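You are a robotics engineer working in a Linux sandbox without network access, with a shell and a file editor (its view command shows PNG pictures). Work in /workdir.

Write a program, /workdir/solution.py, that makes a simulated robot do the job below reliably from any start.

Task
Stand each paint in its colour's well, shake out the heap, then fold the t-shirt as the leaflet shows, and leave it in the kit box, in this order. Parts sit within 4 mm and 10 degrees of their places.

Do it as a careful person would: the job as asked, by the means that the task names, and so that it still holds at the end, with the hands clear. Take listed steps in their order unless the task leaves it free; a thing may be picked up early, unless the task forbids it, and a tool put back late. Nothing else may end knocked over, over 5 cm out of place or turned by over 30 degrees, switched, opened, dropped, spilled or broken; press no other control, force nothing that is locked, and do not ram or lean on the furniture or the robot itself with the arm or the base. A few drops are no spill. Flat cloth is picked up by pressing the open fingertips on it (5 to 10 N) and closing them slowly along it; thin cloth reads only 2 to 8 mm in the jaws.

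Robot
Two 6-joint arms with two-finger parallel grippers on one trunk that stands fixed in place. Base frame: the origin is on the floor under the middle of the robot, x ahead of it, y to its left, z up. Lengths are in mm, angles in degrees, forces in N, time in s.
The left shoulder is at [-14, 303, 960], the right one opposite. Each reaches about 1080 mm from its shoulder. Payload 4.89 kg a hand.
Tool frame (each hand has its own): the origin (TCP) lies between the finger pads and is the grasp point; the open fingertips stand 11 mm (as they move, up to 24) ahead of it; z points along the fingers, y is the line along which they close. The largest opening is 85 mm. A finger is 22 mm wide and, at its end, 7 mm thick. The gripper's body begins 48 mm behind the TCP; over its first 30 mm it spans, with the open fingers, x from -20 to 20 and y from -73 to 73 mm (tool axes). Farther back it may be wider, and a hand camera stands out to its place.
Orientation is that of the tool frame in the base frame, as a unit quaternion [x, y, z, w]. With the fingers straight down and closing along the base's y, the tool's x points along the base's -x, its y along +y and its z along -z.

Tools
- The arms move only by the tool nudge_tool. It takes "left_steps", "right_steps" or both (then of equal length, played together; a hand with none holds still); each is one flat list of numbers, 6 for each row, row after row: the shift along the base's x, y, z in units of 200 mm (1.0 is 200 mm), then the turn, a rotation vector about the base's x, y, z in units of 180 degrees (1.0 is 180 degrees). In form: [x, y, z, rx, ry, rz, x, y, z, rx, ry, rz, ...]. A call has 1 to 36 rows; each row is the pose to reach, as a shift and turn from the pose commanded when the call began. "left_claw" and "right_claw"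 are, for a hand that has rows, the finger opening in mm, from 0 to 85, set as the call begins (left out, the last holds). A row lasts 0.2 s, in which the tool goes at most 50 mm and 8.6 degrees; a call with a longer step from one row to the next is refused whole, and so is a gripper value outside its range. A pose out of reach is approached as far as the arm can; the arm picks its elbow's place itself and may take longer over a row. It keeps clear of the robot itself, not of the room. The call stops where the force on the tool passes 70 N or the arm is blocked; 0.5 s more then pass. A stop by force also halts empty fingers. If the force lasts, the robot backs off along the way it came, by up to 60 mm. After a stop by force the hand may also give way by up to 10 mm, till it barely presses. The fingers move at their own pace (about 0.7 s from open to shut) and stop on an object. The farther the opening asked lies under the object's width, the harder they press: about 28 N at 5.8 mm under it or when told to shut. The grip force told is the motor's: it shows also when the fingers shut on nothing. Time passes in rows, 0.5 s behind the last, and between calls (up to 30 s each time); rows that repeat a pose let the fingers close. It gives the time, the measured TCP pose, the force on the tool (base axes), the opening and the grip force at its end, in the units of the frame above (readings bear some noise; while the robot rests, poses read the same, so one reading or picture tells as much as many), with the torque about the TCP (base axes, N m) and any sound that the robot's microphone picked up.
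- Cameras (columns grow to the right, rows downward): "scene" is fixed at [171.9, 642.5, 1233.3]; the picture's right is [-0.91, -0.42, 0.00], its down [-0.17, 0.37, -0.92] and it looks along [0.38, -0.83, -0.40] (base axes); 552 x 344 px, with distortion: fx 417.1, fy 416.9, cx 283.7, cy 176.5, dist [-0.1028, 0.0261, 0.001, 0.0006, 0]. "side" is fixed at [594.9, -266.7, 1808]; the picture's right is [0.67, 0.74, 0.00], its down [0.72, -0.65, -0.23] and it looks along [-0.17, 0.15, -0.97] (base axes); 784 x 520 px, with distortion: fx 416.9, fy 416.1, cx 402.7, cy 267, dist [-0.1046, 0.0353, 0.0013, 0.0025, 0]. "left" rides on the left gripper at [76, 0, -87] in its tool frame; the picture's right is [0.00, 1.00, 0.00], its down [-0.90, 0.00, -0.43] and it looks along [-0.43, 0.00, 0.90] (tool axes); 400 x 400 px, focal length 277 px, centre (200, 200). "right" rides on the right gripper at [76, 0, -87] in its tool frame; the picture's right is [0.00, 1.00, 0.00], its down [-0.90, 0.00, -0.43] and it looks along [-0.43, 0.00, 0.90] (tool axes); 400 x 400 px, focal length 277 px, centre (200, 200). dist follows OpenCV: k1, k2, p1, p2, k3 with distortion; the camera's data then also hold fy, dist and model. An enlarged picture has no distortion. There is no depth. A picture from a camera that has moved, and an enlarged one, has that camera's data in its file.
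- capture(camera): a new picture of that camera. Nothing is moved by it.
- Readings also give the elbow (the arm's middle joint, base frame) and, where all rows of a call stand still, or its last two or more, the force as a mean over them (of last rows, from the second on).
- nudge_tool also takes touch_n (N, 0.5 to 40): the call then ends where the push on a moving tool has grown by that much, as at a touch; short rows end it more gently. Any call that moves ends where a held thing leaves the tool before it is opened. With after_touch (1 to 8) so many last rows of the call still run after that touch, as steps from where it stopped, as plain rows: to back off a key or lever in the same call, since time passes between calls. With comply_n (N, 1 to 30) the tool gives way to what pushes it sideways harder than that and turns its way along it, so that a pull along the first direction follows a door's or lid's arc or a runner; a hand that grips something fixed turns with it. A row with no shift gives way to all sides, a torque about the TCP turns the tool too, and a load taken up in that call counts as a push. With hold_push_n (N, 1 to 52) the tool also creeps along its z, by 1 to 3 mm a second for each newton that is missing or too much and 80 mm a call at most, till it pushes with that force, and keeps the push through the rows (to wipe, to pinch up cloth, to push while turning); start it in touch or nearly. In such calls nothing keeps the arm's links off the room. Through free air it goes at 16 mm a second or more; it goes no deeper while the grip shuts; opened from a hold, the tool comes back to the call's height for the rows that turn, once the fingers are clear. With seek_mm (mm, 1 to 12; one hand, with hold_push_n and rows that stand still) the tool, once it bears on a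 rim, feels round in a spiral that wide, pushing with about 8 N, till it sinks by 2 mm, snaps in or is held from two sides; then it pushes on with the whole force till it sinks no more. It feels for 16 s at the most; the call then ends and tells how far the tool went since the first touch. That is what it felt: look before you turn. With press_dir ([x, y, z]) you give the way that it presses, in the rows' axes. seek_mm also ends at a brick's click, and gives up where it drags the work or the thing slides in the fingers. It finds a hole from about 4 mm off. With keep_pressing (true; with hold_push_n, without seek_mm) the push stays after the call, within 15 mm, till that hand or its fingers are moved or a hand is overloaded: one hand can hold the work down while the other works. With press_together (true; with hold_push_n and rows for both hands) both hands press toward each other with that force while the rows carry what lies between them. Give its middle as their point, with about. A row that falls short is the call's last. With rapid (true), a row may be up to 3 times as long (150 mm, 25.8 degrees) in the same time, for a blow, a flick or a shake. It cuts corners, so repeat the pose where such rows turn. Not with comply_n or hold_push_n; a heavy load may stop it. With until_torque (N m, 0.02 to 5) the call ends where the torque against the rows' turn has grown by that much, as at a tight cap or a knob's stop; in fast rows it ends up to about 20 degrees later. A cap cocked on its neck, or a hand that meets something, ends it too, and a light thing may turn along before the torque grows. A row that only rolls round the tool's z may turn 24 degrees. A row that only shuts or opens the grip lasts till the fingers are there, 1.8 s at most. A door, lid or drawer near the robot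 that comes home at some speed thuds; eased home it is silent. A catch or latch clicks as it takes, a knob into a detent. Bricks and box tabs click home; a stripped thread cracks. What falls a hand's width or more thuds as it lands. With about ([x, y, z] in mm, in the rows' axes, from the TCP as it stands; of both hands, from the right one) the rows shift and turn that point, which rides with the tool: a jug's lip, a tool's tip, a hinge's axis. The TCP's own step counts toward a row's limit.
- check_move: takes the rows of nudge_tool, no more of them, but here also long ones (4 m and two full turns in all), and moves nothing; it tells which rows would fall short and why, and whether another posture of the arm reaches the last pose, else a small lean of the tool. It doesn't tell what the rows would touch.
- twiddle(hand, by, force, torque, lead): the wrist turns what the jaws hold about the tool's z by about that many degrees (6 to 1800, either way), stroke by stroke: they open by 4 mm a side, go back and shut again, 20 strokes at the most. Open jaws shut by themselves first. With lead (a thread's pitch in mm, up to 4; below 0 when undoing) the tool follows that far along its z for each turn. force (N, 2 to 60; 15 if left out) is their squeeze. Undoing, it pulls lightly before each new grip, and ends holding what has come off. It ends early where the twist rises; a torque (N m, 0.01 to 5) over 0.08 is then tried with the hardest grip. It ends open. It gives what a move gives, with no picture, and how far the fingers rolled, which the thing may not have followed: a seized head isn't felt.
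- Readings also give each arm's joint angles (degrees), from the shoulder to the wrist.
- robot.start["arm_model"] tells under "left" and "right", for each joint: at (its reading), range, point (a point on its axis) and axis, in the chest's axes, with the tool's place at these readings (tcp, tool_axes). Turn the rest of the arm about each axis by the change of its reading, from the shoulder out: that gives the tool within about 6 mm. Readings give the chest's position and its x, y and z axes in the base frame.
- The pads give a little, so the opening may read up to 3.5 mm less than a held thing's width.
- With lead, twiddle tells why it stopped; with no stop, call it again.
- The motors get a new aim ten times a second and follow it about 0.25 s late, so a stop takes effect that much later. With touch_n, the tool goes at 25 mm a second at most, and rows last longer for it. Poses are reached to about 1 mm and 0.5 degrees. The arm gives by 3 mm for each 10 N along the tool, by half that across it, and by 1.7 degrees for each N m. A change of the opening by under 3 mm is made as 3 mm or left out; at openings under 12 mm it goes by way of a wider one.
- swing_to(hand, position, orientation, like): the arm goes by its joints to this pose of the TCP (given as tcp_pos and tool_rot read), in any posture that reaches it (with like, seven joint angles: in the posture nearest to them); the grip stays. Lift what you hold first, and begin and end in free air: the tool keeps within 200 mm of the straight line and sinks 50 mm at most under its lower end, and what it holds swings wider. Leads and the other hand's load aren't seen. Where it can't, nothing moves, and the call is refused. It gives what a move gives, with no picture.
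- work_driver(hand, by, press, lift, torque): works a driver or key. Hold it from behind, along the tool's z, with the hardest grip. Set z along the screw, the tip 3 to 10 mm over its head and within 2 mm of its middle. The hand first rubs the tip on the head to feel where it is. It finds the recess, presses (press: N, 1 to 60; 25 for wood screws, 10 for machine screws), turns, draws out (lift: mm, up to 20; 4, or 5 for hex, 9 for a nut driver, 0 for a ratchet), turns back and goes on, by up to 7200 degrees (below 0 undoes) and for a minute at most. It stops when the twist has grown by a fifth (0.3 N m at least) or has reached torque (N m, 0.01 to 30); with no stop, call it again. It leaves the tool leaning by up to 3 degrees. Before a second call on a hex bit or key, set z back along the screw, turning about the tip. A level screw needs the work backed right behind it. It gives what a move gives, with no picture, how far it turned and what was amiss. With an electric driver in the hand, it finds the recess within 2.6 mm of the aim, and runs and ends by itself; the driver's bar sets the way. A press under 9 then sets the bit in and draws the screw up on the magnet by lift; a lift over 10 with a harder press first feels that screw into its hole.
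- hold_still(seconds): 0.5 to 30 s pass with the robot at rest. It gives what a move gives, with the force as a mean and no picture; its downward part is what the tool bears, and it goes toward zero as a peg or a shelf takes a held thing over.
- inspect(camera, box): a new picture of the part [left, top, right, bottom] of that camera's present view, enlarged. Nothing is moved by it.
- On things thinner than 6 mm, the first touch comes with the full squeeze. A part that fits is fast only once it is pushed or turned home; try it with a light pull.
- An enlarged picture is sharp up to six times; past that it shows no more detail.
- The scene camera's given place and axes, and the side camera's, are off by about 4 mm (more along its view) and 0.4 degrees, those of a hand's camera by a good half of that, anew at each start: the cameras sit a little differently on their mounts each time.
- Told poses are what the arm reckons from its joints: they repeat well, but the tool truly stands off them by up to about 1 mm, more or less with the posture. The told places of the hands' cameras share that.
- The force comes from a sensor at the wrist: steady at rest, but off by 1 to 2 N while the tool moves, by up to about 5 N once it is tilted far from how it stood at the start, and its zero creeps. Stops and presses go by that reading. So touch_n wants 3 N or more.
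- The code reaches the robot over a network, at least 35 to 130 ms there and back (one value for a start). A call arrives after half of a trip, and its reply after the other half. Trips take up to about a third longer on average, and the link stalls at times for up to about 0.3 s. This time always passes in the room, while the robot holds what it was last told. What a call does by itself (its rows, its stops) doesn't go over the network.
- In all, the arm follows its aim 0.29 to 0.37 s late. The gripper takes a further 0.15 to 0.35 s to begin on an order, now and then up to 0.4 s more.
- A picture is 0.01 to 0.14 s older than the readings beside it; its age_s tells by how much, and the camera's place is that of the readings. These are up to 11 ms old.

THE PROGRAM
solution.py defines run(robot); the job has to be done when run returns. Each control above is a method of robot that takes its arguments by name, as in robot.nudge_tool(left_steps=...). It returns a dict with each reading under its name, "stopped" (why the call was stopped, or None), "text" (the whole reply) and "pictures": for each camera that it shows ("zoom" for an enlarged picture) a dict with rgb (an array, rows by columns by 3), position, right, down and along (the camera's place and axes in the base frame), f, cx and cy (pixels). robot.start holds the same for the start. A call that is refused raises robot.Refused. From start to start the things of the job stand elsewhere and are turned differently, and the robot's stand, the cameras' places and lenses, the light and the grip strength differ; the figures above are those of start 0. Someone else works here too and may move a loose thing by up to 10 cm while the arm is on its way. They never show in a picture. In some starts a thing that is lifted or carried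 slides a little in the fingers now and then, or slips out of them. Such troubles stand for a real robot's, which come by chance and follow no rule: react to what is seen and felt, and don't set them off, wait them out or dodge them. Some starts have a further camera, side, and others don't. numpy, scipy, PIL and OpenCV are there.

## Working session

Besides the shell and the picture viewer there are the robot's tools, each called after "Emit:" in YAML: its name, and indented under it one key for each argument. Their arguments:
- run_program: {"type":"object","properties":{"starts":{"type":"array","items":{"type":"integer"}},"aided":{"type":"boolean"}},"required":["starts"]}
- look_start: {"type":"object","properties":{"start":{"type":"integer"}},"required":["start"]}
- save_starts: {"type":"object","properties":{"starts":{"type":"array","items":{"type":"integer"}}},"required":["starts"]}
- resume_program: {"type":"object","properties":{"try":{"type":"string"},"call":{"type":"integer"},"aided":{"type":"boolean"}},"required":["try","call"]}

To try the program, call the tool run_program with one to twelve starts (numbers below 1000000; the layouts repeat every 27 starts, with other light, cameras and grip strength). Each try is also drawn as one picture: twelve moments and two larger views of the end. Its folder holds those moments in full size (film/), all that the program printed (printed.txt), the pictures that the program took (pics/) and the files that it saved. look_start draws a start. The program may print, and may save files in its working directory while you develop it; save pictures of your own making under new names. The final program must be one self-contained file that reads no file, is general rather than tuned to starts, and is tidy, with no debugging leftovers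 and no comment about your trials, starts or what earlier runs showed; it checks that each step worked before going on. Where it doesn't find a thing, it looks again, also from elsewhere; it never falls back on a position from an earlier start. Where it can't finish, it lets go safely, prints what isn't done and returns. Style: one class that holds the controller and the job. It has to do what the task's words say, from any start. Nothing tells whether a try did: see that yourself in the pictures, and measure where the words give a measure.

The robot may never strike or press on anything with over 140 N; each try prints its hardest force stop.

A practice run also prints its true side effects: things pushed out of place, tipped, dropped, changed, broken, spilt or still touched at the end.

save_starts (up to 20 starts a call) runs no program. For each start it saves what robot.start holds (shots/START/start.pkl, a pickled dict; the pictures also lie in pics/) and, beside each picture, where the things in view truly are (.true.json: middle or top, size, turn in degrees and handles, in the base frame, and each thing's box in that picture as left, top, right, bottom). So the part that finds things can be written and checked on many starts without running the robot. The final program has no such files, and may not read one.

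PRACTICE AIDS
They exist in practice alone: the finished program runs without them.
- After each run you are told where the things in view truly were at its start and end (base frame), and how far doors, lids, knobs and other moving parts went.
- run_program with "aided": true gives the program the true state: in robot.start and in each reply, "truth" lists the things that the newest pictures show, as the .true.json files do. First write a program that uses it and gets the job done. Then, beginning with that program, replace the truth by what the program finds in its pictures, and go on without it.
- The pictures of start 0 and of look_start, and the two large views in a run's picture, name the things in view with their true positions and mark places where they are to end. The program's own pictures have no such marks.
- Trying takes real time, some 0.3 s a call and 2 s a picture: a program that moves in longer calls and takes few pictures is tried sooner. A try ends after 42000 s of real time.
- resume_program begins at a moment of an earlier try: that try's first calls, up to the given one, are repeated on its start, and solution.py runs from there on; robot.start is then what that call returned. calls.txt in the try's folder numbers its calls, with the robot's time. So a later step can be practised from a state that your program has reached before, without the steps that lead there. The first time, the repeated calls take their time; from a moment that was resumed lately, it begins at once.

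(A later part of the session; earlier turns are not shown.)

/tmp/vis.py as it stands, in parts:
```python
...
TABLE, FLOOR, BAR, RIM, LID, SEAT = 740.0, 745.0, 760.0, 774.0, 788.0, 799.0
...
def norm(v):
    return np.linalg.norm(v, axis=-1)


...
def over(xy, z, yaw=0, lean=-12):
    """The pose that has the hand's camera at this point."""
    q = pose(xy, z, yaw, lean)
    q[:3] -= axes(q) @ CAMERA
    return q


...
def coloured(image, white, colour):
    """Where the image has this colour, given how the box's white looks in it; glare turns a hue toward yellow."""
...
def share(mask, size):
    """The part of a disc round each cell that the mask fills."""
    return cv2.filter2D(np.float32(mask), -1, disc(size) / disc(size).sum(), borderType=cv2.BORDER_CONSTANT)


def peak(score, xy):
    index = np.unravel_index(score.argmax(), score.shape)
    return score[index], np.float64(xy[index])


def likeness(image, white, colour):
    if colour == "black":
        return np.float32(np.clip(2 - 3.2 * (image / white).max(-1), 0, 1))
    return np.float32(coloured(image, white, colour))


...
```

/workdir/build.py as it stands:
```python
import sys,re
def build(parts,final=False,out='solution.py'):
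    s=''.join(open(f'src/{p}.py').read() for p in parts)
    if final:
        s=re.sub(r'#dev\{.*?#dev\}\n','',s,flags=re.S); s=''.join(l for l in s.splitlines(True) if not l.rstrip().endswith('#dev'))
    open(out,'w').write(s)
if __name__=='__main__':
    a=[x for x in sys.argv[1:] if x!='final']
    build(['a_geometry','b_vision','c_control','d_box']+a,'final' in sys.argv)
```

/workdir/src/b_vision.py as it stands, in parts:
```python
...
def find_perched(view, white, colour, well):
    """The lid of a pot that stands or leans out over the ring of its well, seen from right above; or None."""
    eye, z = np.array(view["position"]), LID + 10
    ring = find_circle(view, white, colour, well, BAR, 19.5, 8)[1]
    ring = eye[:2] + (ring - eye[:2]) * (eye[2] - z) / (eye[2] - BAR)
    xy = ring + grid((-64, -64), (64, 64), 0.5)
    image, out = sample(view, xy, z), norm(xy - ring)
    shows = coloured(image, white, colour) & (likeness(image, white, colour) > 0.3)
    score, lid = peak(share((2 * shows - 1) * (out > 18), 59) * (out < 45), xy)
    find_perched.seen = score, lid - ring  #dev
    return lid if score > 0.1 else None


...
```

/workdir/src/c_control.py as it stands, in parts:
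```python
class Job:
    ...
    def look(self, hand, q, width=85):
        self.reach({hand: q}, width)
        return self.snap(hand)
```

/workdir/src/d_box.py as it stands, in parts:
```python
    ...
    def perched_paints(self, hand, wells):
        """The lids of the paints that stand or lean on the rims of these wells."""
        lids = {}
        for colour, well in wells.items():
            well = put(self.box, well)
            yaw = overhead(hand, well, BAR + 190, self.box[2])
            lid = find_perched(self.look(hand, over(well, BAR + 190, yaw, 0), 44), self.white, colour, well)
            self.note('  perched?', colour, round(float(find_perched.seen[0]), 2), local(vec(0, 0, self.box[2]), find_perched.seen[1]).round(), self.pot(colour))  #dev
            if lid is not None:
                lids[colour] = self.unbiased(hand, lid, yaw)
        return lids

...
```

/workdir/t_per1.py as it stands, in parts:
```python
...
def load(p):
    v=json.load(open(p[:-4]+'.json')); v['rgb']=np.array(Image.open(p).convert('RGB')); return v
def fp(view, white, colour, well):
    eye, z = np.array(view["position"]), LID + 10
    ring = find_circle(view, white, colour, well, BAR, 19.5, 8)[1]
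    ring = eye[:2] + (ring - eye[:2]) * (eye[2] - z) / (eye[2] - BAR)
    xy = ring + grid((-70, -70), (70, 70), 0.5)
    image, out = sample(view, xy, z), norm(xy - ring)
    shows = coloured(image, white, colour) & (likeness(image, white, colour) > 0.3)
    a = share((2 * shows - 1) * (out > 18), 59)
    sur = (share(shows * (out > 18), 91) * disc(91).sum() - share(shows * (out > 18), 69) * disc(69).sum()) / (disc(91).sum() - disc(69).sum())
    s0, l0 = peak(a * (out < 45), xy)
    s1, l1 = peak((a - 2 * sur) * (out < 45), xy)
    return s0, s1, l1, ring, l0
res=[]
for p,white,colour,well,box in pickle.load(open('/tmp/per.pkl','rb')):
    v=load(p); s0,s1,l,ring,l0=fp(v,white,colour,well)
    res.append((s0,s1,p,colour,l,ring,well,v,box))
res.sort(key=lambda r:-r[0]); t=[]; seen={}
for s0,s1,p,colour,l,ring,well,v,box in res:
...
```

View /workdir/view/m.png

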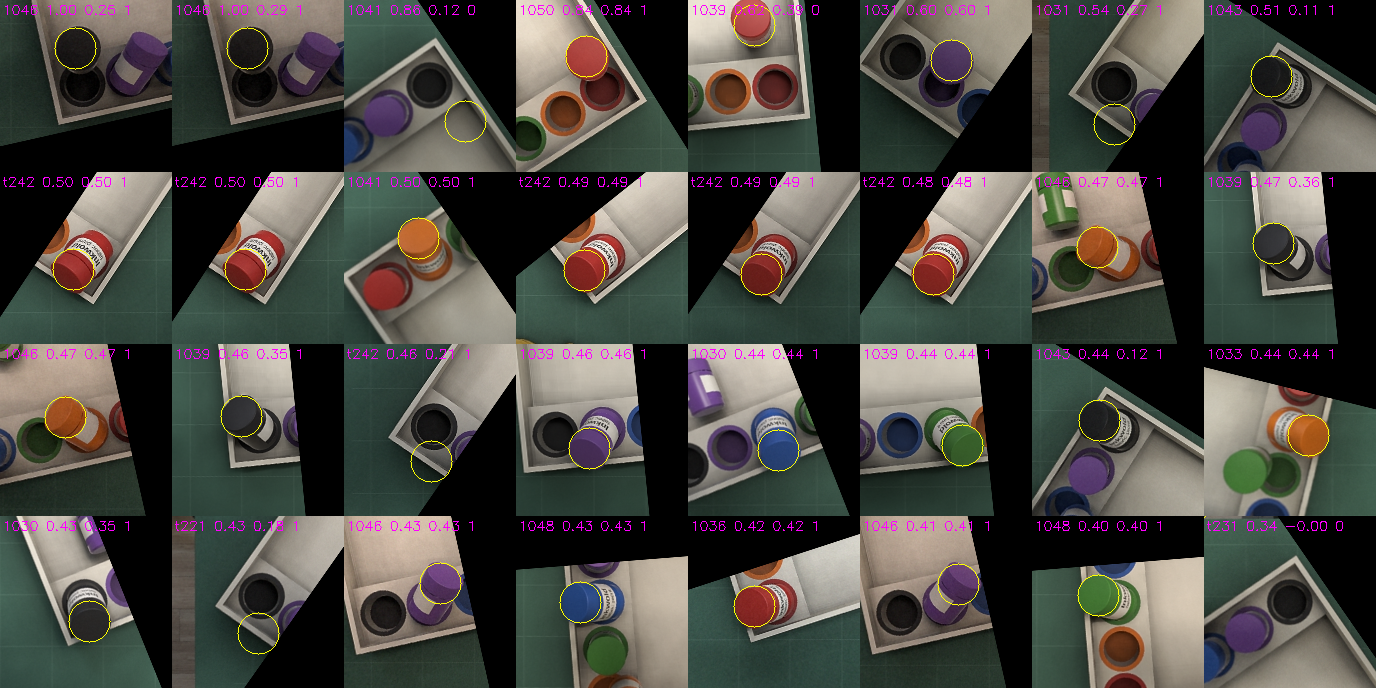

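```bash
cd /workdir && python - <<'EOF'
import re
s=open('t_per1.py').read()
a=s.index('    shows = '); b=s.index('res=[]')
s=s[:a]+'''    shows = coloured(image, white, colour)
    light = np.float32(image).max(-1)
    s0, l0 = peak(share((2 * (shows & (likeness(image, white, colour) > 0.3)) - 1) * (out > 18), 59) * (out < 45), xy)
    ref = np.median(light[shows & (out < 16)]) if (shows & (out < 16)).any() else 0
    ref = np.percentile(light[abs(out - 13.5) < 1.5], 50)
    if colour == 'black':
        shows &= light < K * ref
    s1, l1 = peak(share((2 * shows - 1) * (out > 18), 59) * (out < 45), xy)
    return s0, s1, l1, ring, (np.median(light[norm(xy - l0) < 11]) / ref)
K=float(sys.argv[1])
'''+s[b:]
s=s.replace("    v=load(p); s0","    if colour!='black': continue\n    v=load(p); s0").replace("res.append((s0,s1,p","print(p[5:18],f'{s0:.2f} {s1:.2f} ratio {l0:.2f}') if max(s0,s1)>0.1 else 0; res.append((s0,s1,p")
open('t_per2.py','w').write(s)
EOF
python t_per2.py 1.6
```

```text
020_start216/ 0.17 0.00 ratio 0.57
020_start221/ 0.43 -0.00 ratio 2.11
020_start230/ 0.13 -0.00 ratio 0.75
020_start231/ 0.34 -0.00 ratio 2.66
020_start236/ 0.29 0.00 ratio 2.61
020_start237/ 0.13 0.00 ratio 2.03
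022_start242/ 0.46 -0.00 ratio 2.05
024_start1030 0.43 0.43 ratio 0.78
024_start1031 0.54 -0.00 ratio 2.16
024_start1036 0.10 -0.00 ratio 1.85
024_start1039 0.46 0.44 ratio 1.24
024_start1039 0.46 0.43 ratio 1.24
024_start1039 0.46 0.43 ratio 1.21
024_start1039 0.46 0.43 ratio 1.23
024_start1039 0.46 0.43 ratio 1.21
024_start1039 0.46 0.44 ratio 1.21
024_start1039 0.46 0.43 ratio 1.24
024_start1039 0.46 0.44 ratio 1.26
024_start1039 0.47 0.45 ratio 1.23
024_start1039 0.45 0.43 ratio 1.21
024_start1039 0.46 0.44 ratio 1.23
024_start1039 0.46 0.44 ratio 1.23
024_start1041 0.86 -0.00 ratio 2.64
024_start1043 0.51 0.46 ratio 0.76
024_start1043 0.42 0.38 ratio 0.93
024_start1043 0.44 0.38 ratio 0.94
024_start1043 0.43 0.38 ratio 0.93
024_start1043 0.42 0.38 ratio 0.93
024_start1043 0.43 0.38 ratio 0.93
024_start1043 0.42 0.37 ratio 0.97
024_start1043 0.43 0.38 ratio 0.94
024_start1043 0.43 0.38 ratio 0.93
024_start1043 0.43 0.38 ratio 0.94
024_start1043 0.43 0.38 ratio 0.93
024_start1043 0.43 0.38 ratio 0.93
024_start1043 0.43 0.38 ratio 0.93
024_start1043 0.43 0.38 ratio 0.94
024_start1043 0.43 0.38 ratio 0.93
024_start1046 0.26 0.00 ratio 2.88
024_start1046 0.12 0.00 ratio 2.17
024_start1046 1.00 0.99 ratio 1.02
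024_start1046 0.99 0.99 ratio 0.96
024_start1046 1.00 0.99 ratio 1.10
024_start1046 0.99 0.99 ratio 0.95
024_start1046 0.99 0.99 ratio 0.87
024_start1046 0.99 0.99 ratio 0.95
024_start1046 0.99 0.99 ratio 0.98
024_start1046 0.88 0.63 ratio 1.33
024_start1046 0.99 0.99 ratio 0.92
024_start1046 0.99 0.98 ratio 0.93
024_start1046 0.99 0.99 ratio 0.97
024_start1046 0.99 0.99 ratio 0.90
```

```bash
cd /workdir && python - <<'EOF'
p='src/b_vision.py'; s=open(p).read()
s=s.replace('''    shows = coloured(image, white, colour) & (likeness(image, white, colour) > 0.3)
''','''    shows, light = coloured(image, white, colour), image.max(-1)
    if colour == "black":
        shows &= light < 1.6 * np.median(light[abs(out - 13.5) < 1.5])
''').replace("return lid if score > 0.1 else None","return lid if score > 0.2 else None")
open(p,'w').write(s)
p='src/d_box.py'; s=open(p).read()
s=s.replace("lid = find_perched(self.look(hand, over(well, BAR + 190, yaw, 0), 44), self.white, colour, well)","lid = find_perched(self.look(hand, over(well, BAR + 190, yaw), 44), self.white, colour, well)")
open(p,'w').write(s)
EOF
cat dry.sh; python build.py e_cloth x_dry && time ./dry.sh "1 5" "11 14" 2>&1 | tail -20
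```

```text
#!/bin/bash
# dry run on two cores: dry.sh "0 1 2" "3 4 5"
cd /workdir; python fake3.py $1 > f1.txt 2>&1 &
mkdir -p /tmp/w2; cd /tmp/w2; ln -sf /workdir/shots /workdir/layouts.pkl .; python /workdir/fake3.py $2 > /workdir/f2.txt 2>&1
wait; cat /workdir/f1.txt /workdir/f2.txt | cut -c1-330
1 367 21s [250. -30.   0.] [460.   0.] [460. 420.] stage 8 miss 0 slides 3 leaf 55 plans ['0', '0', '0', '1'] 0 
5 364 22s [250.  10.   0.] [470.   0.] [470. 460.] stage 8 miss 0 slides 3 leaf 56 plans ['0', '0', '0', '3'] 0 
11 366 22s [220.  20.   0.] [410.   0.] [410. 470.] stage 8 miss 0 slides 3 leaf 60 plans ['0', '0', '0', '2'] 0 
14 355 22s [280.  20.   0.] [480.   0.] [480. 470.] stage 8 miss 0 slides 3 leaf 32 plans ['0', '0', '0', '1'] 0 
real	0m44.343s
user	1m26.371s
sys	0m1.131s
```

```bash
cd /workdir && python build.py x_drop && python -m pyflakes solution.py 2>/dev/null | head; python -c "import solution" && grep -n "def do" solution.py
```

```text
(no output)
```

```bash
cd /workdir && python build.py e_cloth x_drop && python -c "import solution" && grep -n "def do" solution.py
```

```text
1446:    def do(self, what, *steps):
```

Emit:
run_program:
  starts: [1030,1031,1033,1036,1039,1041,1043,1046,1048,1050]
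  aided: true

```text
start 1030: the program ran to its end; ended at 401 s after 279 calls; force stops 0; side effects: none; picture: runs/025_start1030/film.png
truly, at the start (base frame, mm): kit box middle [452.0, 8.0, 757.0], turned -67.0 degrees; red fabric paint middle [466.0, -58.0, 766.0], turned -67.0 degrees; orange fabric paint middle [349.0, 36.0, 766.0], turned -67.0 degrees; green fabric paint middle [443.0, 4.0, 766.0], turned -67.0 degrees; blue fabric paint middle [397.0, -89.0, 766.0], turned -67.0 degrees; purple fabric paint middle [421.0, 64.0, 766.0], turned -67.0 degrees; black fabric paint middle [370.0, -29.0, 766.0], turned -67.0 degrees; kit box inside top [429.0, -2.0, 745.0], turned -67.0 degrees; yellow t-shirt middle [827.0, -31.0, 772.0], its own corners (two of the hem, then the upper outer ends) [[749.0, -47.0, 741.0], [819.0, -28.0, 741.0], [890.0, -121.0, 741.0], [761.0, 37.0, 741.0]], the middle of its top edge [913.0, -41.0, 745.0], 21% lying open; stamping kit leaflet middle [793.0, 372.0, 873.0], turned -90.0 degrees
truly, at the end (base frame, mm): kit box middle [435.0, -3.0, 757.0], turned -68.0 degrees; red fabric paint middle [527.0, 145.0, 766.0], turned -172.0 degrees; orange fabric paint middle [542.0, 107.0, 766.0], turned -67.0 degrees; green fabric paint middle [557.0, 69.0, 766.0], turned -71.0 degrees; blue fabric paint middle [573.0, 31.0, 766.0], turned -77.0 degrees; purple fabric paint middle [589.0, -7.0, 766.0], turned -66.0 degrees; black fabric paint middle [605.0, -46.0, 766.0], turned -68.0 degrees; kit box inside top [412.0, -13.0, 745.0], turned -68.0 degrees; yellow t-shirt middle [827.0, -31.0, 772.0], its own corners (two of the hem, then the upper outer ends) [[749.0, -47.0, 741.0], [819.0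, -28.0, 741.0], [890.0, -121.0, 741.0], [761.0, 37.0, 741.0]], the middle of its top edge [913.0, -41.0, 745.0], 21% lying open

start 1031: the program ran to its end; ended at 271 s after 156 calls; force stops 0; side effects: none; picture: runs/025_start1031/film.png
truly, at the start (base frame, mm): kit box middle [471.0, -42.0, 757.0], turned -125.0 degrees; red fabric paint middle [424.0, -89.0, 766.0], turned -125.0 degrees; orange fabric paint middle [441.0, 61.0, 766.0], turned -125.0 degrees; green fabric paint middle [463.0, -36.0, 766.0], turned -125.0 degrees; blue fabric paint middle [360.0, -47.0, 766.0], turned -125.0 degrees; purple fabric paint middle [503.0, 14.0, 766.0], turned -125.0 degrees; black fabric paint middle [397.0, 8.0, 766.0], turned -125.0 degrees; kit box inside top [451.0, -27.0, 745.0], turned -125.0 degrees; yellow t-shirt middle [857.0, -71.0, 772.0], its own corners (two of the hem, then the upper outer ends) [[787.0, -108.0, 741.0], [849.0, -71.0, 741.0], [943.0, -140.0, 741.0], [775.0, -24.0, 741.0]], the middle of its top edge [942.0, -57.0, 745.0], 21% lying open; stamping kit leaflet middle [821.0, 255.0, 873.0], turned -87.0 degrees
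truly, at the end (base frame, mm): kit box middle [468.0, -35.0, 757.0], turned -126.0 degrees; red fabric paint middle [643.0, -37.0, 766.0], turned -141.0 degrees; orange fabric paint middle [617.0, -69.0, 766.0], turned -127.0 degrees; green fabric paint middle [594.0, -103.0, 766.0], turned -127.0 degrees; blue fabric paint middle [569.0, -136.0, 766.0], turned -126.0 degrees; purple fabric paint middle [545.0, -168.0, 766.0], turned -126.0 degrees; black fabric paint middle [520.0, -201.0, 766.0], turned -112.0 degrees; kit box inside top [448.0, -20.0, 745.0], turned -126.0 degrees; yellow t-shirt middle [857.0, -71.0, 772.0], its own corners (two of the hem, then the upper outer ends) [[787.0, -108.0, 741.0], [849.0, -71.0, 741.0], [943.0, -140.0, 741.0], [775.0, -24.0, 741.0]], the middle of its top edge [942.0, -57.0, 745.0], 21% lying open

start 1033: the program ran to its end; ended at 364 s after 251 calls; force stops 0; side effects: none; picture: runs/025_start1033/film.png
truly, at the start (base frame, mm): kit box middle [353.0, 42.0, 757.0], turned -13.0 degrees; red fabric paint middle [415.0, 15.0, 766.0], turned -13.0 degrees; orange fabric paint middle [270.0, -24.0, 766.0], turned -13.0 degrees; green fabric paint middle [351.0, 32.0, 766.0], turned -13.0 degrees; blue fabric paint middle [399.0, -59.0, 766.0], turned -13.0 degrees; purple fabric paint middle [290.0, 51.0, 766.0], turned -13.0 degrees; black fabric paint middle [334.0, -46.0, 766.0], turned -13.0 degrees; kit box inside top [347.0, 18.0, 745.0], turned -13.0 degrees; yellow t-shirt middle [855.0, -136.0, 772.0], its own corners (two of the hem, then the upper outer ends) [[777.0, -147.0, 741.0], [848.0, -133.0, 741.0], [912.0, -231.0, 741.0], [795.0, -64.0, 741.0]], the middle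 of its top edge [941.0, -153.0, 745.0], 21% lying open; stamping kit leaflet middle [754.0, 343.0, 873.0], turned -105.0 degrees
truly, at the end (base frame, mm): kit box middle [354.0, 39.0, 757.0], turned -13.0 degrees; red fabric paint middle [287.0, 201.0, 766.0], turned 0.0 degrees; orange fabric paint middle [327.0, 190.0, 766.0], turned -13.0 degrees; green fabric paint middle [366.0, 182.0, 766.0], turned -10.0 degrees; blue fabric paint middle [407.0, 172.0, 766.0], turned -19.0 degrees; purple fabric paint middle [447.0, 163.0, 766.0], turned -107.0 degrees; black fabric paint middle [486.0, 154.0, 766.0], turned -14.0 degrees; kit box inside top [349.0, 15.0, 745.0], turned -13.0 degrees; yellow t-shirt middle [855.0, -136.0, 772.0], its own corners (two of the hem, then the upper outer ends) [[777.0, -147.0, 741.0], [848.0, -133.0, 741.0], [912.0, -231.0, 741.0], [795.0, -64.0, 741.0]], the middle of its top edge [941.0, -153.0, 745.0], 21% lying open

start 1036: the program ran to its end; ended at 428 s after 246 calls; force stops 0; side effects: none; picture: runs/025_start1036/film.png
truly, at the start (base frame, mm): kit box middle [384.0, 23.0, 757.0], turned -162.0 degrees; red fabric paint middle [317.0, 15.0, 766.0], turned -162.0 degrees; orange fabric paint middle [421.0, 123.0, 766.0], turned -162.0 degrees; green fabric paint middle [381.0, 33.0, 766.0], turned -162.0 degrees; blue fabric paint middle [292.0, 87.0, 766.0], turned -162.0 degrees; purple fabric paint middle [443.0, 48.0, 766.0], turned -162.0 degrees; black fabric paint middle [354.0, 108.0, 766.0], turned -162.0 degrees; kit box inside top [376.0, 47.0, 745.0], turned -162.0 degrees; yellow t-shirt middle [839.0, -71.0, 772.0], its own corners (two of the hem, then the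 upper outer ends) [[762.0, -89.0, 741.0], [832.0, -69.0, 741.0], [904.0, -161.0, 741.0], [773.0, -4.0, 741.0]], the middle of its top edge [926.0, -80.0, 745.0], 21% lying open; stamping kit leaflet middle [764.0, 310.0, 873.0], turned -105.0 degrees
truly, at the end (base frame, mm): kit box middle [359.0, 0.0, 757.0], turned -165.0 degrees; red fabric paint middle [496.0, -109.0, 766.0], turned -167.0 degrees; orange fabric paint middle [456.0, -119.0, 766.0], turned -164.0 degrees; green fabric paint middle [417.0, -130.0, 766.0], turned -160.0 degrees; blue fabric paint middle [376.0, -142.0, 766.0], turned -165.0 degrees; purple fabric paint middle [338.0, -152.0, 766.0], turned -161.0 degrees; black fabric paint middle [297.0, -163.0, 766.0], turned 163.0 degrees; kit box inside top [353.0, 24.0, 745.0], turned -165.0 degrees; yellow t-shirt middle [839.0, -71.0, 772.0], its own corners (two of the hem, then the upper outer ends) [[762.0, -89.0, 741.0], [832.0, -69.0, 741.0], [904.0, -161.0, 741.0], [773.0, -4.0, 741.0]], the middle of its top edge [926.0, -80.0, 745.0], 21% lying open

start 1039: the program ran to its end; ended at 291 s after 199 calls; force stops 0; side effects: none; picture: runs/025_start1039/film.png
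truly, at the start (base frame, mm): kit box middle [469.0, 41.0, 757.0], turned -84.0 degrees; red fabric paint middle [464.0, -26.0, 766.0], turned -84.0 degrees; orange fabric paint middle [379.0, 98.0, 766.0], turned -84.0 degrees; green fabric paint middle [459.0, 40.0, 766.0], turned -84.0 degrees; blue fabric paint middle [388.0, -36.0, 766.0], turned -84.0 degrees; purple fabric paint middle [457.0, 104.0, 766.0], turned -84.0 degrees; black fabric paint middle [380.0, 30.0, 766.0], turned -84.0 degrees; kit box inside top [444.0, 38.0, 745.0], turned -84.0 degrees; yellow t-shirt middle [832.0, -72.0, 772.0], its own corners (two of the hem, then the upper outer ends) [[753.0, -80.0, 741.0], [825.0, -68.0, 741.0], [886.0, -168.0, 741.0], [773.0, 2.0, 741.0]], the middle of its top edge [916.0, -90.0, 745.0], 21% lying open; stamping kit leaflet middle [806.0, 245.0, 873.0], turned -88.0 degrees
truly, at the end (base frame, mm): kit box middle [469.0, 41.0, 757.0], turned -84.0 degrees; red fabric paint middle [599.0, 157.0, 766.0], turned -83.0 degrees; orange fabric paint middle [603.0, 116.0, 766.0], turned -84.0 degrees; green fabric paint middle [608.0, 76.0, 766.0], turned -82.0 degrees; blue fabric paint middle [611.0, 35.0, 766.0], turned 176.0 degrees; purple fabric paint middle [616.0, -6.0, 766.0], turned -84.0 degrees; black fabric paint middle [620.0, -47.0, 766.0], turned -84.0 degrees; kit box inside top [444.0, 38.0, 745.0], turned -84.0 degrees; yellow t-shirt middle [832.0, -72.0, 772.0], its own corners (two of the hem, then the upper outer ends) [[753.0, -80.0, 741.0], [825.0, -68.0, 741.0], [886.0, -168.0, 741.0], [773.0, 2.0, 741.0]], the middle of its top edge [916.0, -90.0, 745.0], 21% lying open

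start 1041: the program ran to its end; ended at 357 s after 241 calls; force stops 0; side effects: none; picture: runs/025_start1041/film.png
truly, at the start (base frame, mm): kit box middle [490.0, -27.0, 757.0], turned 125.0 degrees; red fabric paint middle [462.0, 34.0, 766.0], turned 125.0 degrees; orange fabric paint middle [597.0, -34.0, 766.0], turned 125.0 degrees; green fabric paint middle [498.0, -21.0, 766.0], turned 125.0 degrees; blue fabric paint middle [524.0, 79.0, 766.0], turned 125.0 degrees; purple fabric paint middle [531.0, -76.0, 766.0], turned 125.0 degrees; black fabric paint middle [563.0, 26.0, 766.0], turned 125.0 degrees; kit box inside top [511.0, -13.0, 745.0], turned 125.0 degrees; yellow t-shirt middle [906.0, -166.0, 772.0], its own corners (two of the hem, then the upper outer ends) [[827.0, -157.0, 741.0], [899.0, -161.0, 741.0], [938.0, -271.0, 741.0], [864.0, -81.0, 741.0]], the middle of its top edge [984.0, -202.0, 745.0], 20% lying open; stamping kit leaflet middle [837.0, 171.0, 873.0], turned -90.0 degrees
truly, at the end (base frame, mm): kit box middle [498.0, -20.0, 757.0], turned 125.0 degrees; red fabric paint middle [442.0, -185.0, 766.0], turned -124.0 degrees; orange fabric paint middle [418.0, -150.0, 766.0], turned -114.0 degrees; green fabric paint middle [394.0, -117.0, 766.0], turned 142.0 degrees; blue fabric paint middle [371.0, -83.0, 766.0], turned 125.0 degrees; purple fabric paint middle [347.0, -49.0, 766.0], turned 125.0 degrees; black fabric paint middle [324.0, -15.0, 766.0], turned 125.0 degrees; kit box inside top [519.0, -6.0, 745.0], turned 125.0 degrees; yellow t-shirt middle [906.0, -166.0, 772.0], its own corners (two of the hem, then the upper outer ends) [[827.0, -157.0, 741.0], [899.0, -161.0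, 741.0], [938.0, -271.0, 741.0], [864.0, -81.0, 741.0]], the middle of its top edge [984.0, -202.0, 745.0], 20% lying open; stamping kit leaflet middle [837.0, 171.0, 873.0], turned -90.0 degrees

start 1043: the program ran to its end; ended at 538 s after 374 calls; force stops 0; side effects: none; picture: runs/025_start1043/film.png
truly, at the start (base frame, mm): kit box middle [543.0, 24.0, 757.0], turned 147.0 degrees; red fabric paint middle [494.0, 70.0, 766.0], turned 147.0 degrees; orange fabric paint middle [644.0, 59.0, 766.0], turned 147.0 degrees; green fabric paint middle [548.0, 32.0, 766.0], turned 147.0 degrees; blue fabric paint middle [533.0, 135.0, 766.0], turned 147.0 degrees; purple fabric paint middle [600.0, -6.0, 766.0], turned 147.0 degrees; black fabric paint middle [590.0, 101.0, 766.0], turned 147.0 degrees; kit box inside top [557.0, 45.0, 745.0], turned 147.0 degrees; yellow t-shirt middle [917.0, -102.0, 772.0], its own corners (two of the hem, then the upper outer ends) [[839.0, -114.0, 741.0], [910.0, -99.0, 741.0], [975.0, -196.0, 741.0], [856.0, -31.0, 741.0]], the middle of its top edge [1003.0, -118.0, 745.0], 21% lying open; stamping kit leaflet middle [855.0, 250.0, 873.0], turned -90.0 degrees
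truly, at the end (base frame, mm): kit box middle [545.0, 27.0, 757.0], turned 147.0 degrees; red fabric paint middle [555.0, -147.0, 766.0], turned 160.0 degrees; orange fabric paint middle [520.0, -124.0, 766.0], turned -113.0 degrees; green fabric paint middle [487.0, -102.0, 766.0], turned 148.0 degrees; blue fabric paint middle [451.0, -80.0, 766.0], turned 151.0 degrees; purple fabric paint middle [417.0, -58.0, 766.0], turned 147.0 degrees; black fabric paint middle [382.0, -37.0, 766.0], turned -117.0 degrees; kit box inside top [558.0, 48.0, 745.0], turned 147.0 degrees; yellow t-shirt middle [917.0, -102.0, 772.0], its own corners (two of the hem, then the upper outer ends) [[839.0, -114.0, 741.0], [910.0, -99.0, 741.0], [975.0, -196.0, 741.0], [856.0, -31.0, 741.0]], the middle of its top edge [1003.0, -118.0, 745.0], 21% lying open; stamping kit leaflet middle [855.0, 250.0, 873.0], turned -90.0 degrees

start 1046: the program ran to its end; ended at 228 s after 138 calls; force stops 0; side effects: none; picture: runs/025_start1046/film.png
truly, at the start (base frame, mm): kit box middle [499.0, -127.0, 757.0], turned -78.0 degrees; red fabric paint middle [502.0, -194.0, 766.0], turned -78.0 degrees; orange fabric paint middle [403.0, -80.0, 766.0], turned -78.0 degrees; green fabric paint middle [489.0, -129.0, 766.0], turned -78.0 degrees; blue fabric paint middle [428.0, -212.0, 766.0], turned -78.0 degrees; purple fabric paint middle [479.0, -66.0, 766.0], turned -78.0 degrees; black fabric paint middle [412.0, -148.0, 766.0], turned -78.0 degrees; kit box inside top [475.0, -132.0, 745.0], turned -78.0 degrees; yellow t-shirt middle [901.0, -181.0, 772.0], its own corners (two of the hem, then the upper outer ends) [[823.0, -195.0, 741.0], [894.0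, -178.0, 741.0], [962.0, -273.0, 741.0], [837.0, -112.0, 741.0]], the middle of its top edge [987.0, -193.0, 745.0], 21% lying open; stamping kit leaflet middle [838.0, 217.0, 873.0], turned -97.0 degrees
truly, at the end (base frame, mm): kit box middle [501.0, -123.0, 757.0], turned -76.0 degrees; red fabric paint middle [614.0, 10.0, 766.0], turned -76.0 degrees; orange fabric paint middle [624.0, -30.0, 766.0], turned -77.0 degrees; green fabric paint middle [632.0, -70.0, 766.0], turned -76.0 degrees; blue fabric paint middle [644.0, -109.0, 766.0], turned -77.0 degrees; purple fabric paint middle [653.0, -149.0, 766.0], turned -76.0 degrees; black fabric paint middle [662.0, -189.0, 766.0], turned -89.0 degrees; kit box inside top [477.0, -129.0, 745.0], turned -76.0 degrees; yellow t-shirt middle [901.0, -181.0, 772.0], its own corners (two of the hem, then the upper outer ends) [[823.0, -195.0, 741.0], [894.0, -178.0, 741.0], [962.0, -273.0, 741.0], [837.0, -112.0, 741.0]], the middle of its top edge [987.0, -193.0, 745.0], 21% lying open

start 1048: the program ran to its end; ended at 418 s after 253 calls; force stops 0; side effects: none; picture: runs/025_start1048/film.png
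truly, at the start (base frame, mm): kit box middle [586.0, 103.0, 757.0], turned -175.0 degrees; red fabric paint middle [519.0, 110.0, 766.0], turned -175.0 degrees; orange fabric paint middle [645.0, 192.0, 766.0], turned -175.0 degrees; green fabric paint middle [585.0, 113.0, 766.0], turned -175.0 degrees; blue fabric paint middle [511.0, 185.0, 766.0], turned -175.0 degrees; purple fabric paint middle [649.0, 114.0, 766.0], turned -175.0 degrees; black fabric paint middle [577.0, 193.0, 766.0], turned -175.0 degrees; kit box inside top [584.0, 128.0, 745.0], turned -175.0 degrees; yellow t-shirt middle [969.0, -122.0, 772.0], its own corners (two of the hem, then the upper outer ends) [[889.0, -121.0, 741.0], [962.0, -118.0, 741.0], [1011.0, -224.0, 741.0], [919.0, -41.0, 741.0]], the middle of its top edge [1051.0, -150.0, 745.0], 21% lying open; stamping kit leaflet middle [897.0, 206.0, 873.0], turned -94.0 degrees
truly, at the end (base frame, mm): kit box middle [586.0, 110.0, 757.0], turned -175.0 degrees; red fabric paint middle [699.0, -21.0, 766.0], turned -60.0 degrees; orange fabric paint middle [659.0, -25.0, 766.0], turned -175.0 degrees; green fabric paint middle [618.0, -28.0, 766.0], turned -170.0 degrees; blue fabric paint middle [578.0, -32.0, 766.0], turned 5.0 degrees; purple fabric paint middle [537.0, -36.0, 766.0], turned -176.0 degrees; black fabric paint middle [496.0, -38.0, 766.0], turned -55.0 degrees; kit box inside top [583.0, 135.0, 745.0], turned -175.0 degrees; yellow t-shirt middle [969.0, -122.0, 772.0], its own corners (two of the hem, then the upper outer ends) [[889.0, -121.0, 741.0], [962.0, -118.0, 741.0], [1011.0, -224.0, 741.0], [919.0, -41.0, 741.0]], the middle of its top edge [1051.0, -150.0, 745.0], 21% lying open; stamping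 kit leaflet middle [897.0, 206.0, 873.0], turned -94.0 degrees

start 1050: the program ran to its end; ended at 327 s after 241 calls; force stops 0; side effects: none; picture: runs/025_start1050/film.png
truly, at the start (base frame, mm): kit box middle [437.0, 66.0, 757.0], turned -58.0 degrees; red fabric paint middle [462.0, 4.0, 766.0], turned -58.0 degrees; orange fabric paint middle [331.0, 77.0, 766.0], turned -58.0 degrees; green fabric paint middle [428.0, 61.0, 766.0], turned -58.0 degrees; blue fabric paint middle [399.0, -39.0, 766.0], turned -58.0 degrees; purple fabric paint middle [398.0, 117.0, 766.0], turned -58.0 degrees; black fabric paint middle [362.0, 16.0, 766.0], turned -58.0 degrees; kit box inside top [416.0, 52.0, 745.0], turned -58.0 degrees; yellow t-shirt middle [839.0, -25.0, 772.0], its own corners (two of the hem, then the upper outer ends) [[760.0, -33.0, 741.0], [832.0, -21.0, 741.0], [893.0, -121.0, 741.0], [780.0, 50.0, 741.0]], the middle of its top edge [923.0, -43.0, 745.0], 21% lying open; stamping kit leaflet middle [795.0, 323.0, 873.0], turned -100.0 degrees
truly, at the end (base frame, mm): kit box middle [433.0, 65.0, 757.0], turned -57.0 degrees; red fabric paint middle [495.0, 227.0, 766.0], turned 116.0 degrees; orange fabric paint middle [518.0, 192.0, 766.0], turned -50.0 degrees; green fabric paint middle [540.0, 158.0, 766.0], turned -61.0 degrees; blue fabric paint middle [563.0, 124.0, 766.0], turned -58.0 degrees; purple fabric paint middle [585.0, 90.0, 766.0], turned -134.0 degrees; black fabric paint middle [607.0, 56.0, 766.0], turned -58.0 degrees; kit box inside top [412.0, 51.0, 745.0], turned -57.0 degrees; yellow t-shirt middle [839.0, -25.0, 772.0], its own corners (two of the hem, then the upper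 outer ends) [[760.0, -33.0, 741.0], [832.0, -21.0, 741.0], [893.0, -121.0, 741.0], [780.0, 50.0, 741.0]], the middle of its top edge [923.0, -43.0, 745.0], 21% lying open
```

```bash
cd /workdir && for d in runs/025_*; do echo "$d $(grep RESULT $d/log.txt | cut -c1-160) miss $(grep -c MISS $d/log.txt) drops $(grep -c DROP $d/log.txt)"; done; echo; for d in runs/025_*; do grep MISS $d/log.txt | grep -v scaffold | sed 's/.*MISS //; s/ L\[.*//' | sort | uniq -c | sed "s|^|${d: -4} |"; done
```

```text
runs/025_start1030 RESULT [-18. -18.  -0.] [(0, 0), (0, 0), (1, 0), (0, 0), (1, 0), (1, 0)] miss 6 drops 6
runs/025_start1031 RESULT [ 2.  6. -1.] [(3, 0), (1, 0), (2, 0), (2, 0), (1, 0), (2, 0)] miss 2 drops 2
runs/025_start1033 RESULT [ 5. -8.  0.] [(2, 0), (1, 0), (2, 0), (2, 0), (2, 0), (1, 0)] miss 5 drops 5
runs/025_start1036 RESULT [-20. -21.  -3.] [(2, 0), (1, 0), (2, 0), (1, 0), (2, 0), (1, 0)] miss 6 drops 4
runs/025_start1039 RESULT [ 4. -4.  0.] [(1, 0), (1, 0), (1, 0), (0, 0), (1, 0), (1, 0)] miss 3 drops 3
runs/025_start1041 RESULT [ 4. 10.  0.] [(1, 0), (1, 0), (1, 0), (1, 0), (1, 0), (2, 0)] miss 3 drops 3
runs/025_start1043 RESULT [ 2.  0. -0.] [(1, 0), (0, 0), (1, 0), (0, 0), (1, 0), (2, 0)] miss 15 drops 5
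runs/025_start1046 RESULT [1. 4. 1.] [(2, 0), (2, 0), (1, 0), (2, 0), (1, 0), (1, 0)] miss 2 drops 1
runs/025_start1048 RESULT [-3.  8.  0.] [(1, 0), (1, 0), (1, 0), (0, 0), (1, 0), (1, 0)] miss 4 drops 4
runs/025_start1050 RESULT [-5. -1.  1.] [(0, 0), (1, 0), (1, 0), (1, 0), (1, 0), (1, 0)] miss 4 drops 4

1036       1 the black paint or its well is not where it was
1036       1 the black paint slipped out of the fingers
1043      10 the black paint or its well is not where it was
1046       1 an arm did not get where it was sent
```

```bash
cd /workdir && cut -c1-210 runs/025_start1043/log.txt | sed 's/ L\[.*//' | grep -n -B8 -A3 "is not where it was" | sed -n 1,90p; echo ----; cut -c1-250 runs/025_start1046/log.txt | grep -B6 -A4 "did not get"
```

```text
76-  take black [  3. -91.] {'centre': [592.0, 104.0, 766.0], 'yaw': 147.0, 'tilt': 0, 'foot_top_z': [745.0, 788.0]}
77-[282.4s real 866] gripped black lean [0. 0.] turn 0 width 44
78-[287.2s real 884] DROP black 32 True
79-[287.2s real 884] MISS scaffold
80-  perched? black 0.15 [  5. -45.] {'centre': [418.0, 24.0, 760.0], 'yaw': 147.0, 'tilt': 90, 'foot_top_z': [745.0, 775.0]}
81-  perched? orange 0.44 [  2. -44.] {'centre': [551.0, -73.0, 760.0], 'yaw': 147.0, 'tilt': 90, 'foot_top_z': [745.0, 775.0]}
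82-[296.0s real 907] box [546.7  26.5 147.4] loose {'orange': [-58.0, 96.0], 'black': [106.0, 49.0]}
83-  fallen? black 0.53 None {'centre': [418.0, 24.0, 760.0], 'yaw': 147.0, 'tilt': 90, 'foot_top_z': [745.0, 775.0]}
84:[301.5s real 924] MISS the black paint or its well is not where it was
85-  perched? black 0.14 [  5. -45.] {'centre': [418.0, 24.0, 760.0], 'yaw': 147.0, 'tilt': 90, 'foot_top_z': [745.0, 775.0]}
86-  perched? orange 0.43 [  2. -44.] {'centre': [551.0, -73.0, 760.0], 'yaw': 147.0, 'tilt': 90, 'foot_top_z': [745.0, 775.0]}
87-[308.4s real 941] box [546.9  26.7 147.4] loose {'orange': [-59.0, 96.0], 'black': [106.0, 92.0]}
88-  fallen? orange 0.93 [553.35491844 -73.32696332  57.        ] {'centre': [551.0, -73.0, 760.0], 'yaw': 147.0, 'tilt': 90, 'foot_top_z': [745.0, 775.0]}
89-  fallen? orange 0.94 [553.35491844 -73.82696332  57.        ] {'centre': [551.0, -73.0, 760.0], 'yaw': 147.0, 'tilt': 90, 'foot_top_z': [745.0, 775.0]}
90-  lid end 57.0 [ 0.889 -0.001]
91-[320.9s real 973] took fallen by_ends False [-58.  81.] 90 z -0 o 30.0 cost 5
92-  stopped: stopped in row 1 (left hand): the force on the tool changed by as much as was asked; the commanded pose now li
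93-[328.8s real 997] stood up
94-  perched? orange 0.0 [ 2. -0.] {'centre': [527.0, -18.0, 766.0], 'yaw': -113.0, 'tilt': 0, 'foot_top_z': [745.0, 788.0]}
95-[336.3s real 1015] box [546.3  26.6 147.5] loose {'orange': [-12.0, 45.0], 'black': [106.0, 91.0]}
96:[340.5s real 1027] MISS the black paint or its well is not where it was
97-  perched? black 0.15 [  5. -45.] {'centre': [418.0, 24.0, 760.0], 'yaw': 147.0, 'tilt': 90, 'foot_top_z': [745.0, 775.0]}
98-[345.8s real 1040] box [546.3  26.6 147.4] loose {'orange': [-12.0, 45.0], 'black': [106.0, 49.0]}
99-  fallen? black 0.56 None {'centre': [418.0, 24.0, 760.0], 'yaw': 147.0, 'tilt': 90, 'foot_top_z': [745.0, 775.0]}
100:[351.1s real 1055] MISS the black paint or its well is not where it was
101-  perched? black 0.12 [  5. -45.] {'centre': [418.0, 24.0, 760.0], 'yaw': 147.0, 'tilt': 90, 'foot_top_z': [745.0, 775.0]}
102-[355.8s real 1068] box [546.5  26.7 147.5] loose {'orange': [-12.0, 46.0], 'black': [106.0, 92.0]}
103-  fallen? orange 0.39 None {'centre': [527.0, -18.0, 766.0], 'yaw': -113.0, 'tilt': 0, 'foot_top_z': [745.0, 788.0]}
104-  take orange [-8. 48.] {'centre': [527.0, -18.0, 766.0], 'yaw': -113.0, 'tilt': 0, 'foot_top_z': [745.0, 788.0]}
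105-[366.8s real 1099] gripped orange lean [0. 0.] turn 0 width 44
106-  stopped: stopped in row 1 (left hand): the force on the tool changed by as much as was asked; the commanded pose now li
107-[372.2s real 1121] down [ 520.7 -124.4  799.2  -32.     0.3    0.3]
108-  perched? orange 0.0 [1. 2.] {'centre': [520.0, -124.0, 766.0], 'yaw': -113.0, 'tilt': 0, 'foot_top_z': [745.0, 788.0]}
109-[379.5s real 1137] box [546.   26.8 147.4] loose {'black': [106.0, 91.0]}
110:[383.6s real 1147] MISS the black paint or its well is not where it was
111-  perched? black 0.12 [  5. -45.] {'centre': [418.0, 24.0, 760.0], 'yaw': 147.0, 'tilt': 90, 'foot_top_z': [745.0, 775.0]}
112-[388.6s real 1162] box [546.4  26.7 147.4] loose {'black': [106.0, 48.0]}
113-  fallen? black 0.56 [415.24885582  24.30181177  57.        ] {'centre': [418.0, 24.0, 760.0], 'yaw': 147.0, 'tilt': 90, 'foot_top_z': [745.0, 775.0]}
114-  fallen? black 0.55 None {'centre': [418.0, 24.0, 760.0], 'yaw': 147.0, 'tilt': 90, 'foot_top_z': [745.0, 775.0]}
115:[395.5s real 1188] MISS the black paint or its well is not where it was
116-  perched? black 0.12 [  5. -45.] {'centre': [418.0, 24.0, 760.0], 'yaw': 147.0, 'tilt': 90, 'foot_top_z': [745.0, 775.0]}
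117-[400.5s real 1205] box [546.4  26.7 147.4] loose {'black': [105.0, 92.0]}
118-  fallen? black 0.59 [416.36257429  25.73757762  57.        ] {'centre': [418.0, 24.0, 760.0], 'yaw': 147.0, 'tilt': 90, 'foot_top_z': [745.0, 775.0]}
119-  fallen? black 0.55 None {'centre': [418.0, 24.0, 760.0], 'yaw': 147.0, 'tilt': 90, 'foot_top_z': [745.0, 775.0]}
120:[407.9s real 1227] MISS the black paint or its well is not where it was
121-  perched? black 0.12 [  5. -45.] {'centre': [418.0, 24.0, 760.0], 'yaw': 147.0, 'tilt': 90, 'foot_top_z': [745.0, 775.0]}
122-[413.3s real 1244] box [546.5  26.7 147.4] loose {'black': [106.0, 49.0]}
123-  fallen? black 0.49 None {'centre': [418.0, 24.0, 760.0], 'yaw': 147.0, 'tilt': 90, 'foot_top_z': [745.0, 775.0]}
124:[418.8s real 1262] MISS the black paint or its well is not where it was
125-  perched? black 0.08 [  5. -45.] {'centre': [418.0, 24.0, 760.0], 'yaw': 147.0, 'tilt': 90, 'foot_top_z': [745.0, 775.0]}
126-[426.2s real 1290] box [546.6  28.4 147.5] loose {'black': [108.0, 93.0]}
127-  fallen? black 0.49 None {'centre': [418.0, 24.0, 760.0], 'yaw': 147.0, 'tilt': 90, 'foot_top_z': [745.0, 775.0]}
128:[431.8s real 1311] MISS the black paint or its well is not where it was
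129-  perched? black 0.09 [  5. -45.] {'centre': [418.0, 24.0, 760.0], 'yaw': 147.0, 'tilt': 90, 'foot_top_z': [745.0, 775.0]}
130-[438.2s real 1330] box [546.7  28.4 147.6] loose {'black': [108.0, 50.0]}
131-  fallen? black 0.4 None {'centre': [418.0, 24.0, 760.0], 'yaw': 147.0, 'tilt': 90, 'foot_top_z': [745.0, 775.0]}
132:[444.1s real 1348] MISS the black paint or its well is not where it was
133-  perched? black 0.09 [  5. -45.] {'centre': [418.0, 24.0, 760.0], 'yaw': 147.0, 'tilt': 90, 'foot_top_z': [745.0, 775.0]}
134-[450.4s real 1369] box [546.4  26.3 147.4] loose {'black': [106.0, 91.0]}
135-  fallen? black 0.58 [416.12579071  25.71099188  57.        ] {'centre': [418.0, 24.0, 760.0], 'yaw': 147.0, 'tilt': 90, 'foot_top_z': [745.0, 775.0]}
136-  fallen? black 0.59 [416.12579071  25.21099188  57.        ] {'centre': [418.0, 24.0, 760.0], 'yaw': 147.0, 'tilt': 90, 'foot_top_z': [745.0, 775.0]}
137-  lid end 57.0 [1.676 0.044]
138-[461.2s real 1407] took fallen by_ends True [111.  70.] 90 z -1 o 42.9 cost 0
139-[466.0s real 1427] stood up
140-  perched? black 0.0 [3. 1.] {'centre': [518.0, -16.0, 760.0], 'yaw': 147.0, 'tilt': 90, 'foot_top_z': [744.0, 776.0]}
141-[473.8s real 1453] box [546.4  26.6 147.4] loose {'black': [-1.0, 34.0]}
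142:[478.1s real 1467] MISS the black paint or its well is not where it was
143-  perched? black 0.0 [2. 2.] {'centre': [518.0, -16.0, 760.0], 'yaw': 147.0, 'tilt': 90, 'foot_top_z': [744.0, 776.0]}
144-[483.5s real 1487] box [546.   26.6 147.5] loose {'black': [-1.0, 34.0]}
145-  fallen? black 0.82 [520.11467418 -18.08058316  57.        ] {'centre': [518.0, -16.0, 760.0], 'yaw': 147.0, 'tilt': 90, 'foot_top_z': [744.0, 776.0]}
----
[148.9s real 515] DROP black -3 True L[673, -190, 830, -77, 0, 0] o39.5 F[0.3, 0.1, -0.8] R[539, -621, 1120, -22, 0, 0] o85.0 F[-0.6, -0.8, 0.3]
[148.9s real 515] MISS scaffold L[673, -190, 830, -77, 0, 0] o39.5 F[0.3, 0.1, -0.8] R[539, -621, 1120, -22, 0, 0] o85.0 F[-0.6, -0.8, 0.3]
  perched? black 0.41 [15. -5.] {'centre': [658.0, -202.0, 774.0], 'yaw': -89.0, 'tilt': 25, 'foot_top_z': [747.0, 801.0]}
[156.7s real 538] box [ 501.1 -125.6  -77.5] loose {'black': [117.0, 133.0]} L[606, -207, 849, -168, 12, 3] o44.4 F[-0.3, 0.2, -1.1] R[539, -621, 1120, -22, 0, 0] o85.0 F[-0.7, -0.6, 0.3]
  fallen? black 0.45 None {'centre': [658.0, -202.0, 774.0], 'yaw': -89.0, 'tilt': 25, 'foot_top_z': [747.0, 801.0]}
  stopped: stopped in row 1 (left hand): the force on the tool changed by as much as was asked; the commanded pose now li
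[166.1s real 566] MISS an arm did not get where it was sent L[655, -208, 803, 15, 0, 0] o50.4 F[0.1, 0.1, 1.0] R[539, -621, 1120, -22, 0, 0] o85.0 F[-0.9, -0.4, 0.3]
  perched? black 0.4 [16. -6.] {'centre': [658.0, -202.0, 774.0], 'yaw': -89.0, 'tilt': 25, 'foot_top_z': [747.0, 801.0]}
[174.3s real 586] box [ 501.2 -125.8  -77.5] loose {'black': [118.0, 132.0]} L[606, -207, 849, -168, 12, 3] o44.1 F[-0.2, 1.1, -0.8] R[539, -621, 1120, -22, 0, 0] o85.0 F[-0.7, -0.6, 0.4]
  fallen? black 0.46 None {'centre': [658.0, -202.0, 774.0], 'yaw': -89.0, 'tilt': 25, 'foot_top_z': [747.0, 801.0]}
[188.5s real 615] gripped black lean [15. -8.] turn 0 width 44 L[656, -212, 799, -106, 0, 0] o30.1 F[0.2, 0.5, -0.4] R[539, -621, 1120, -22, 0, 0] o85.0 F[-0.1, -0.4, 0.6]
```

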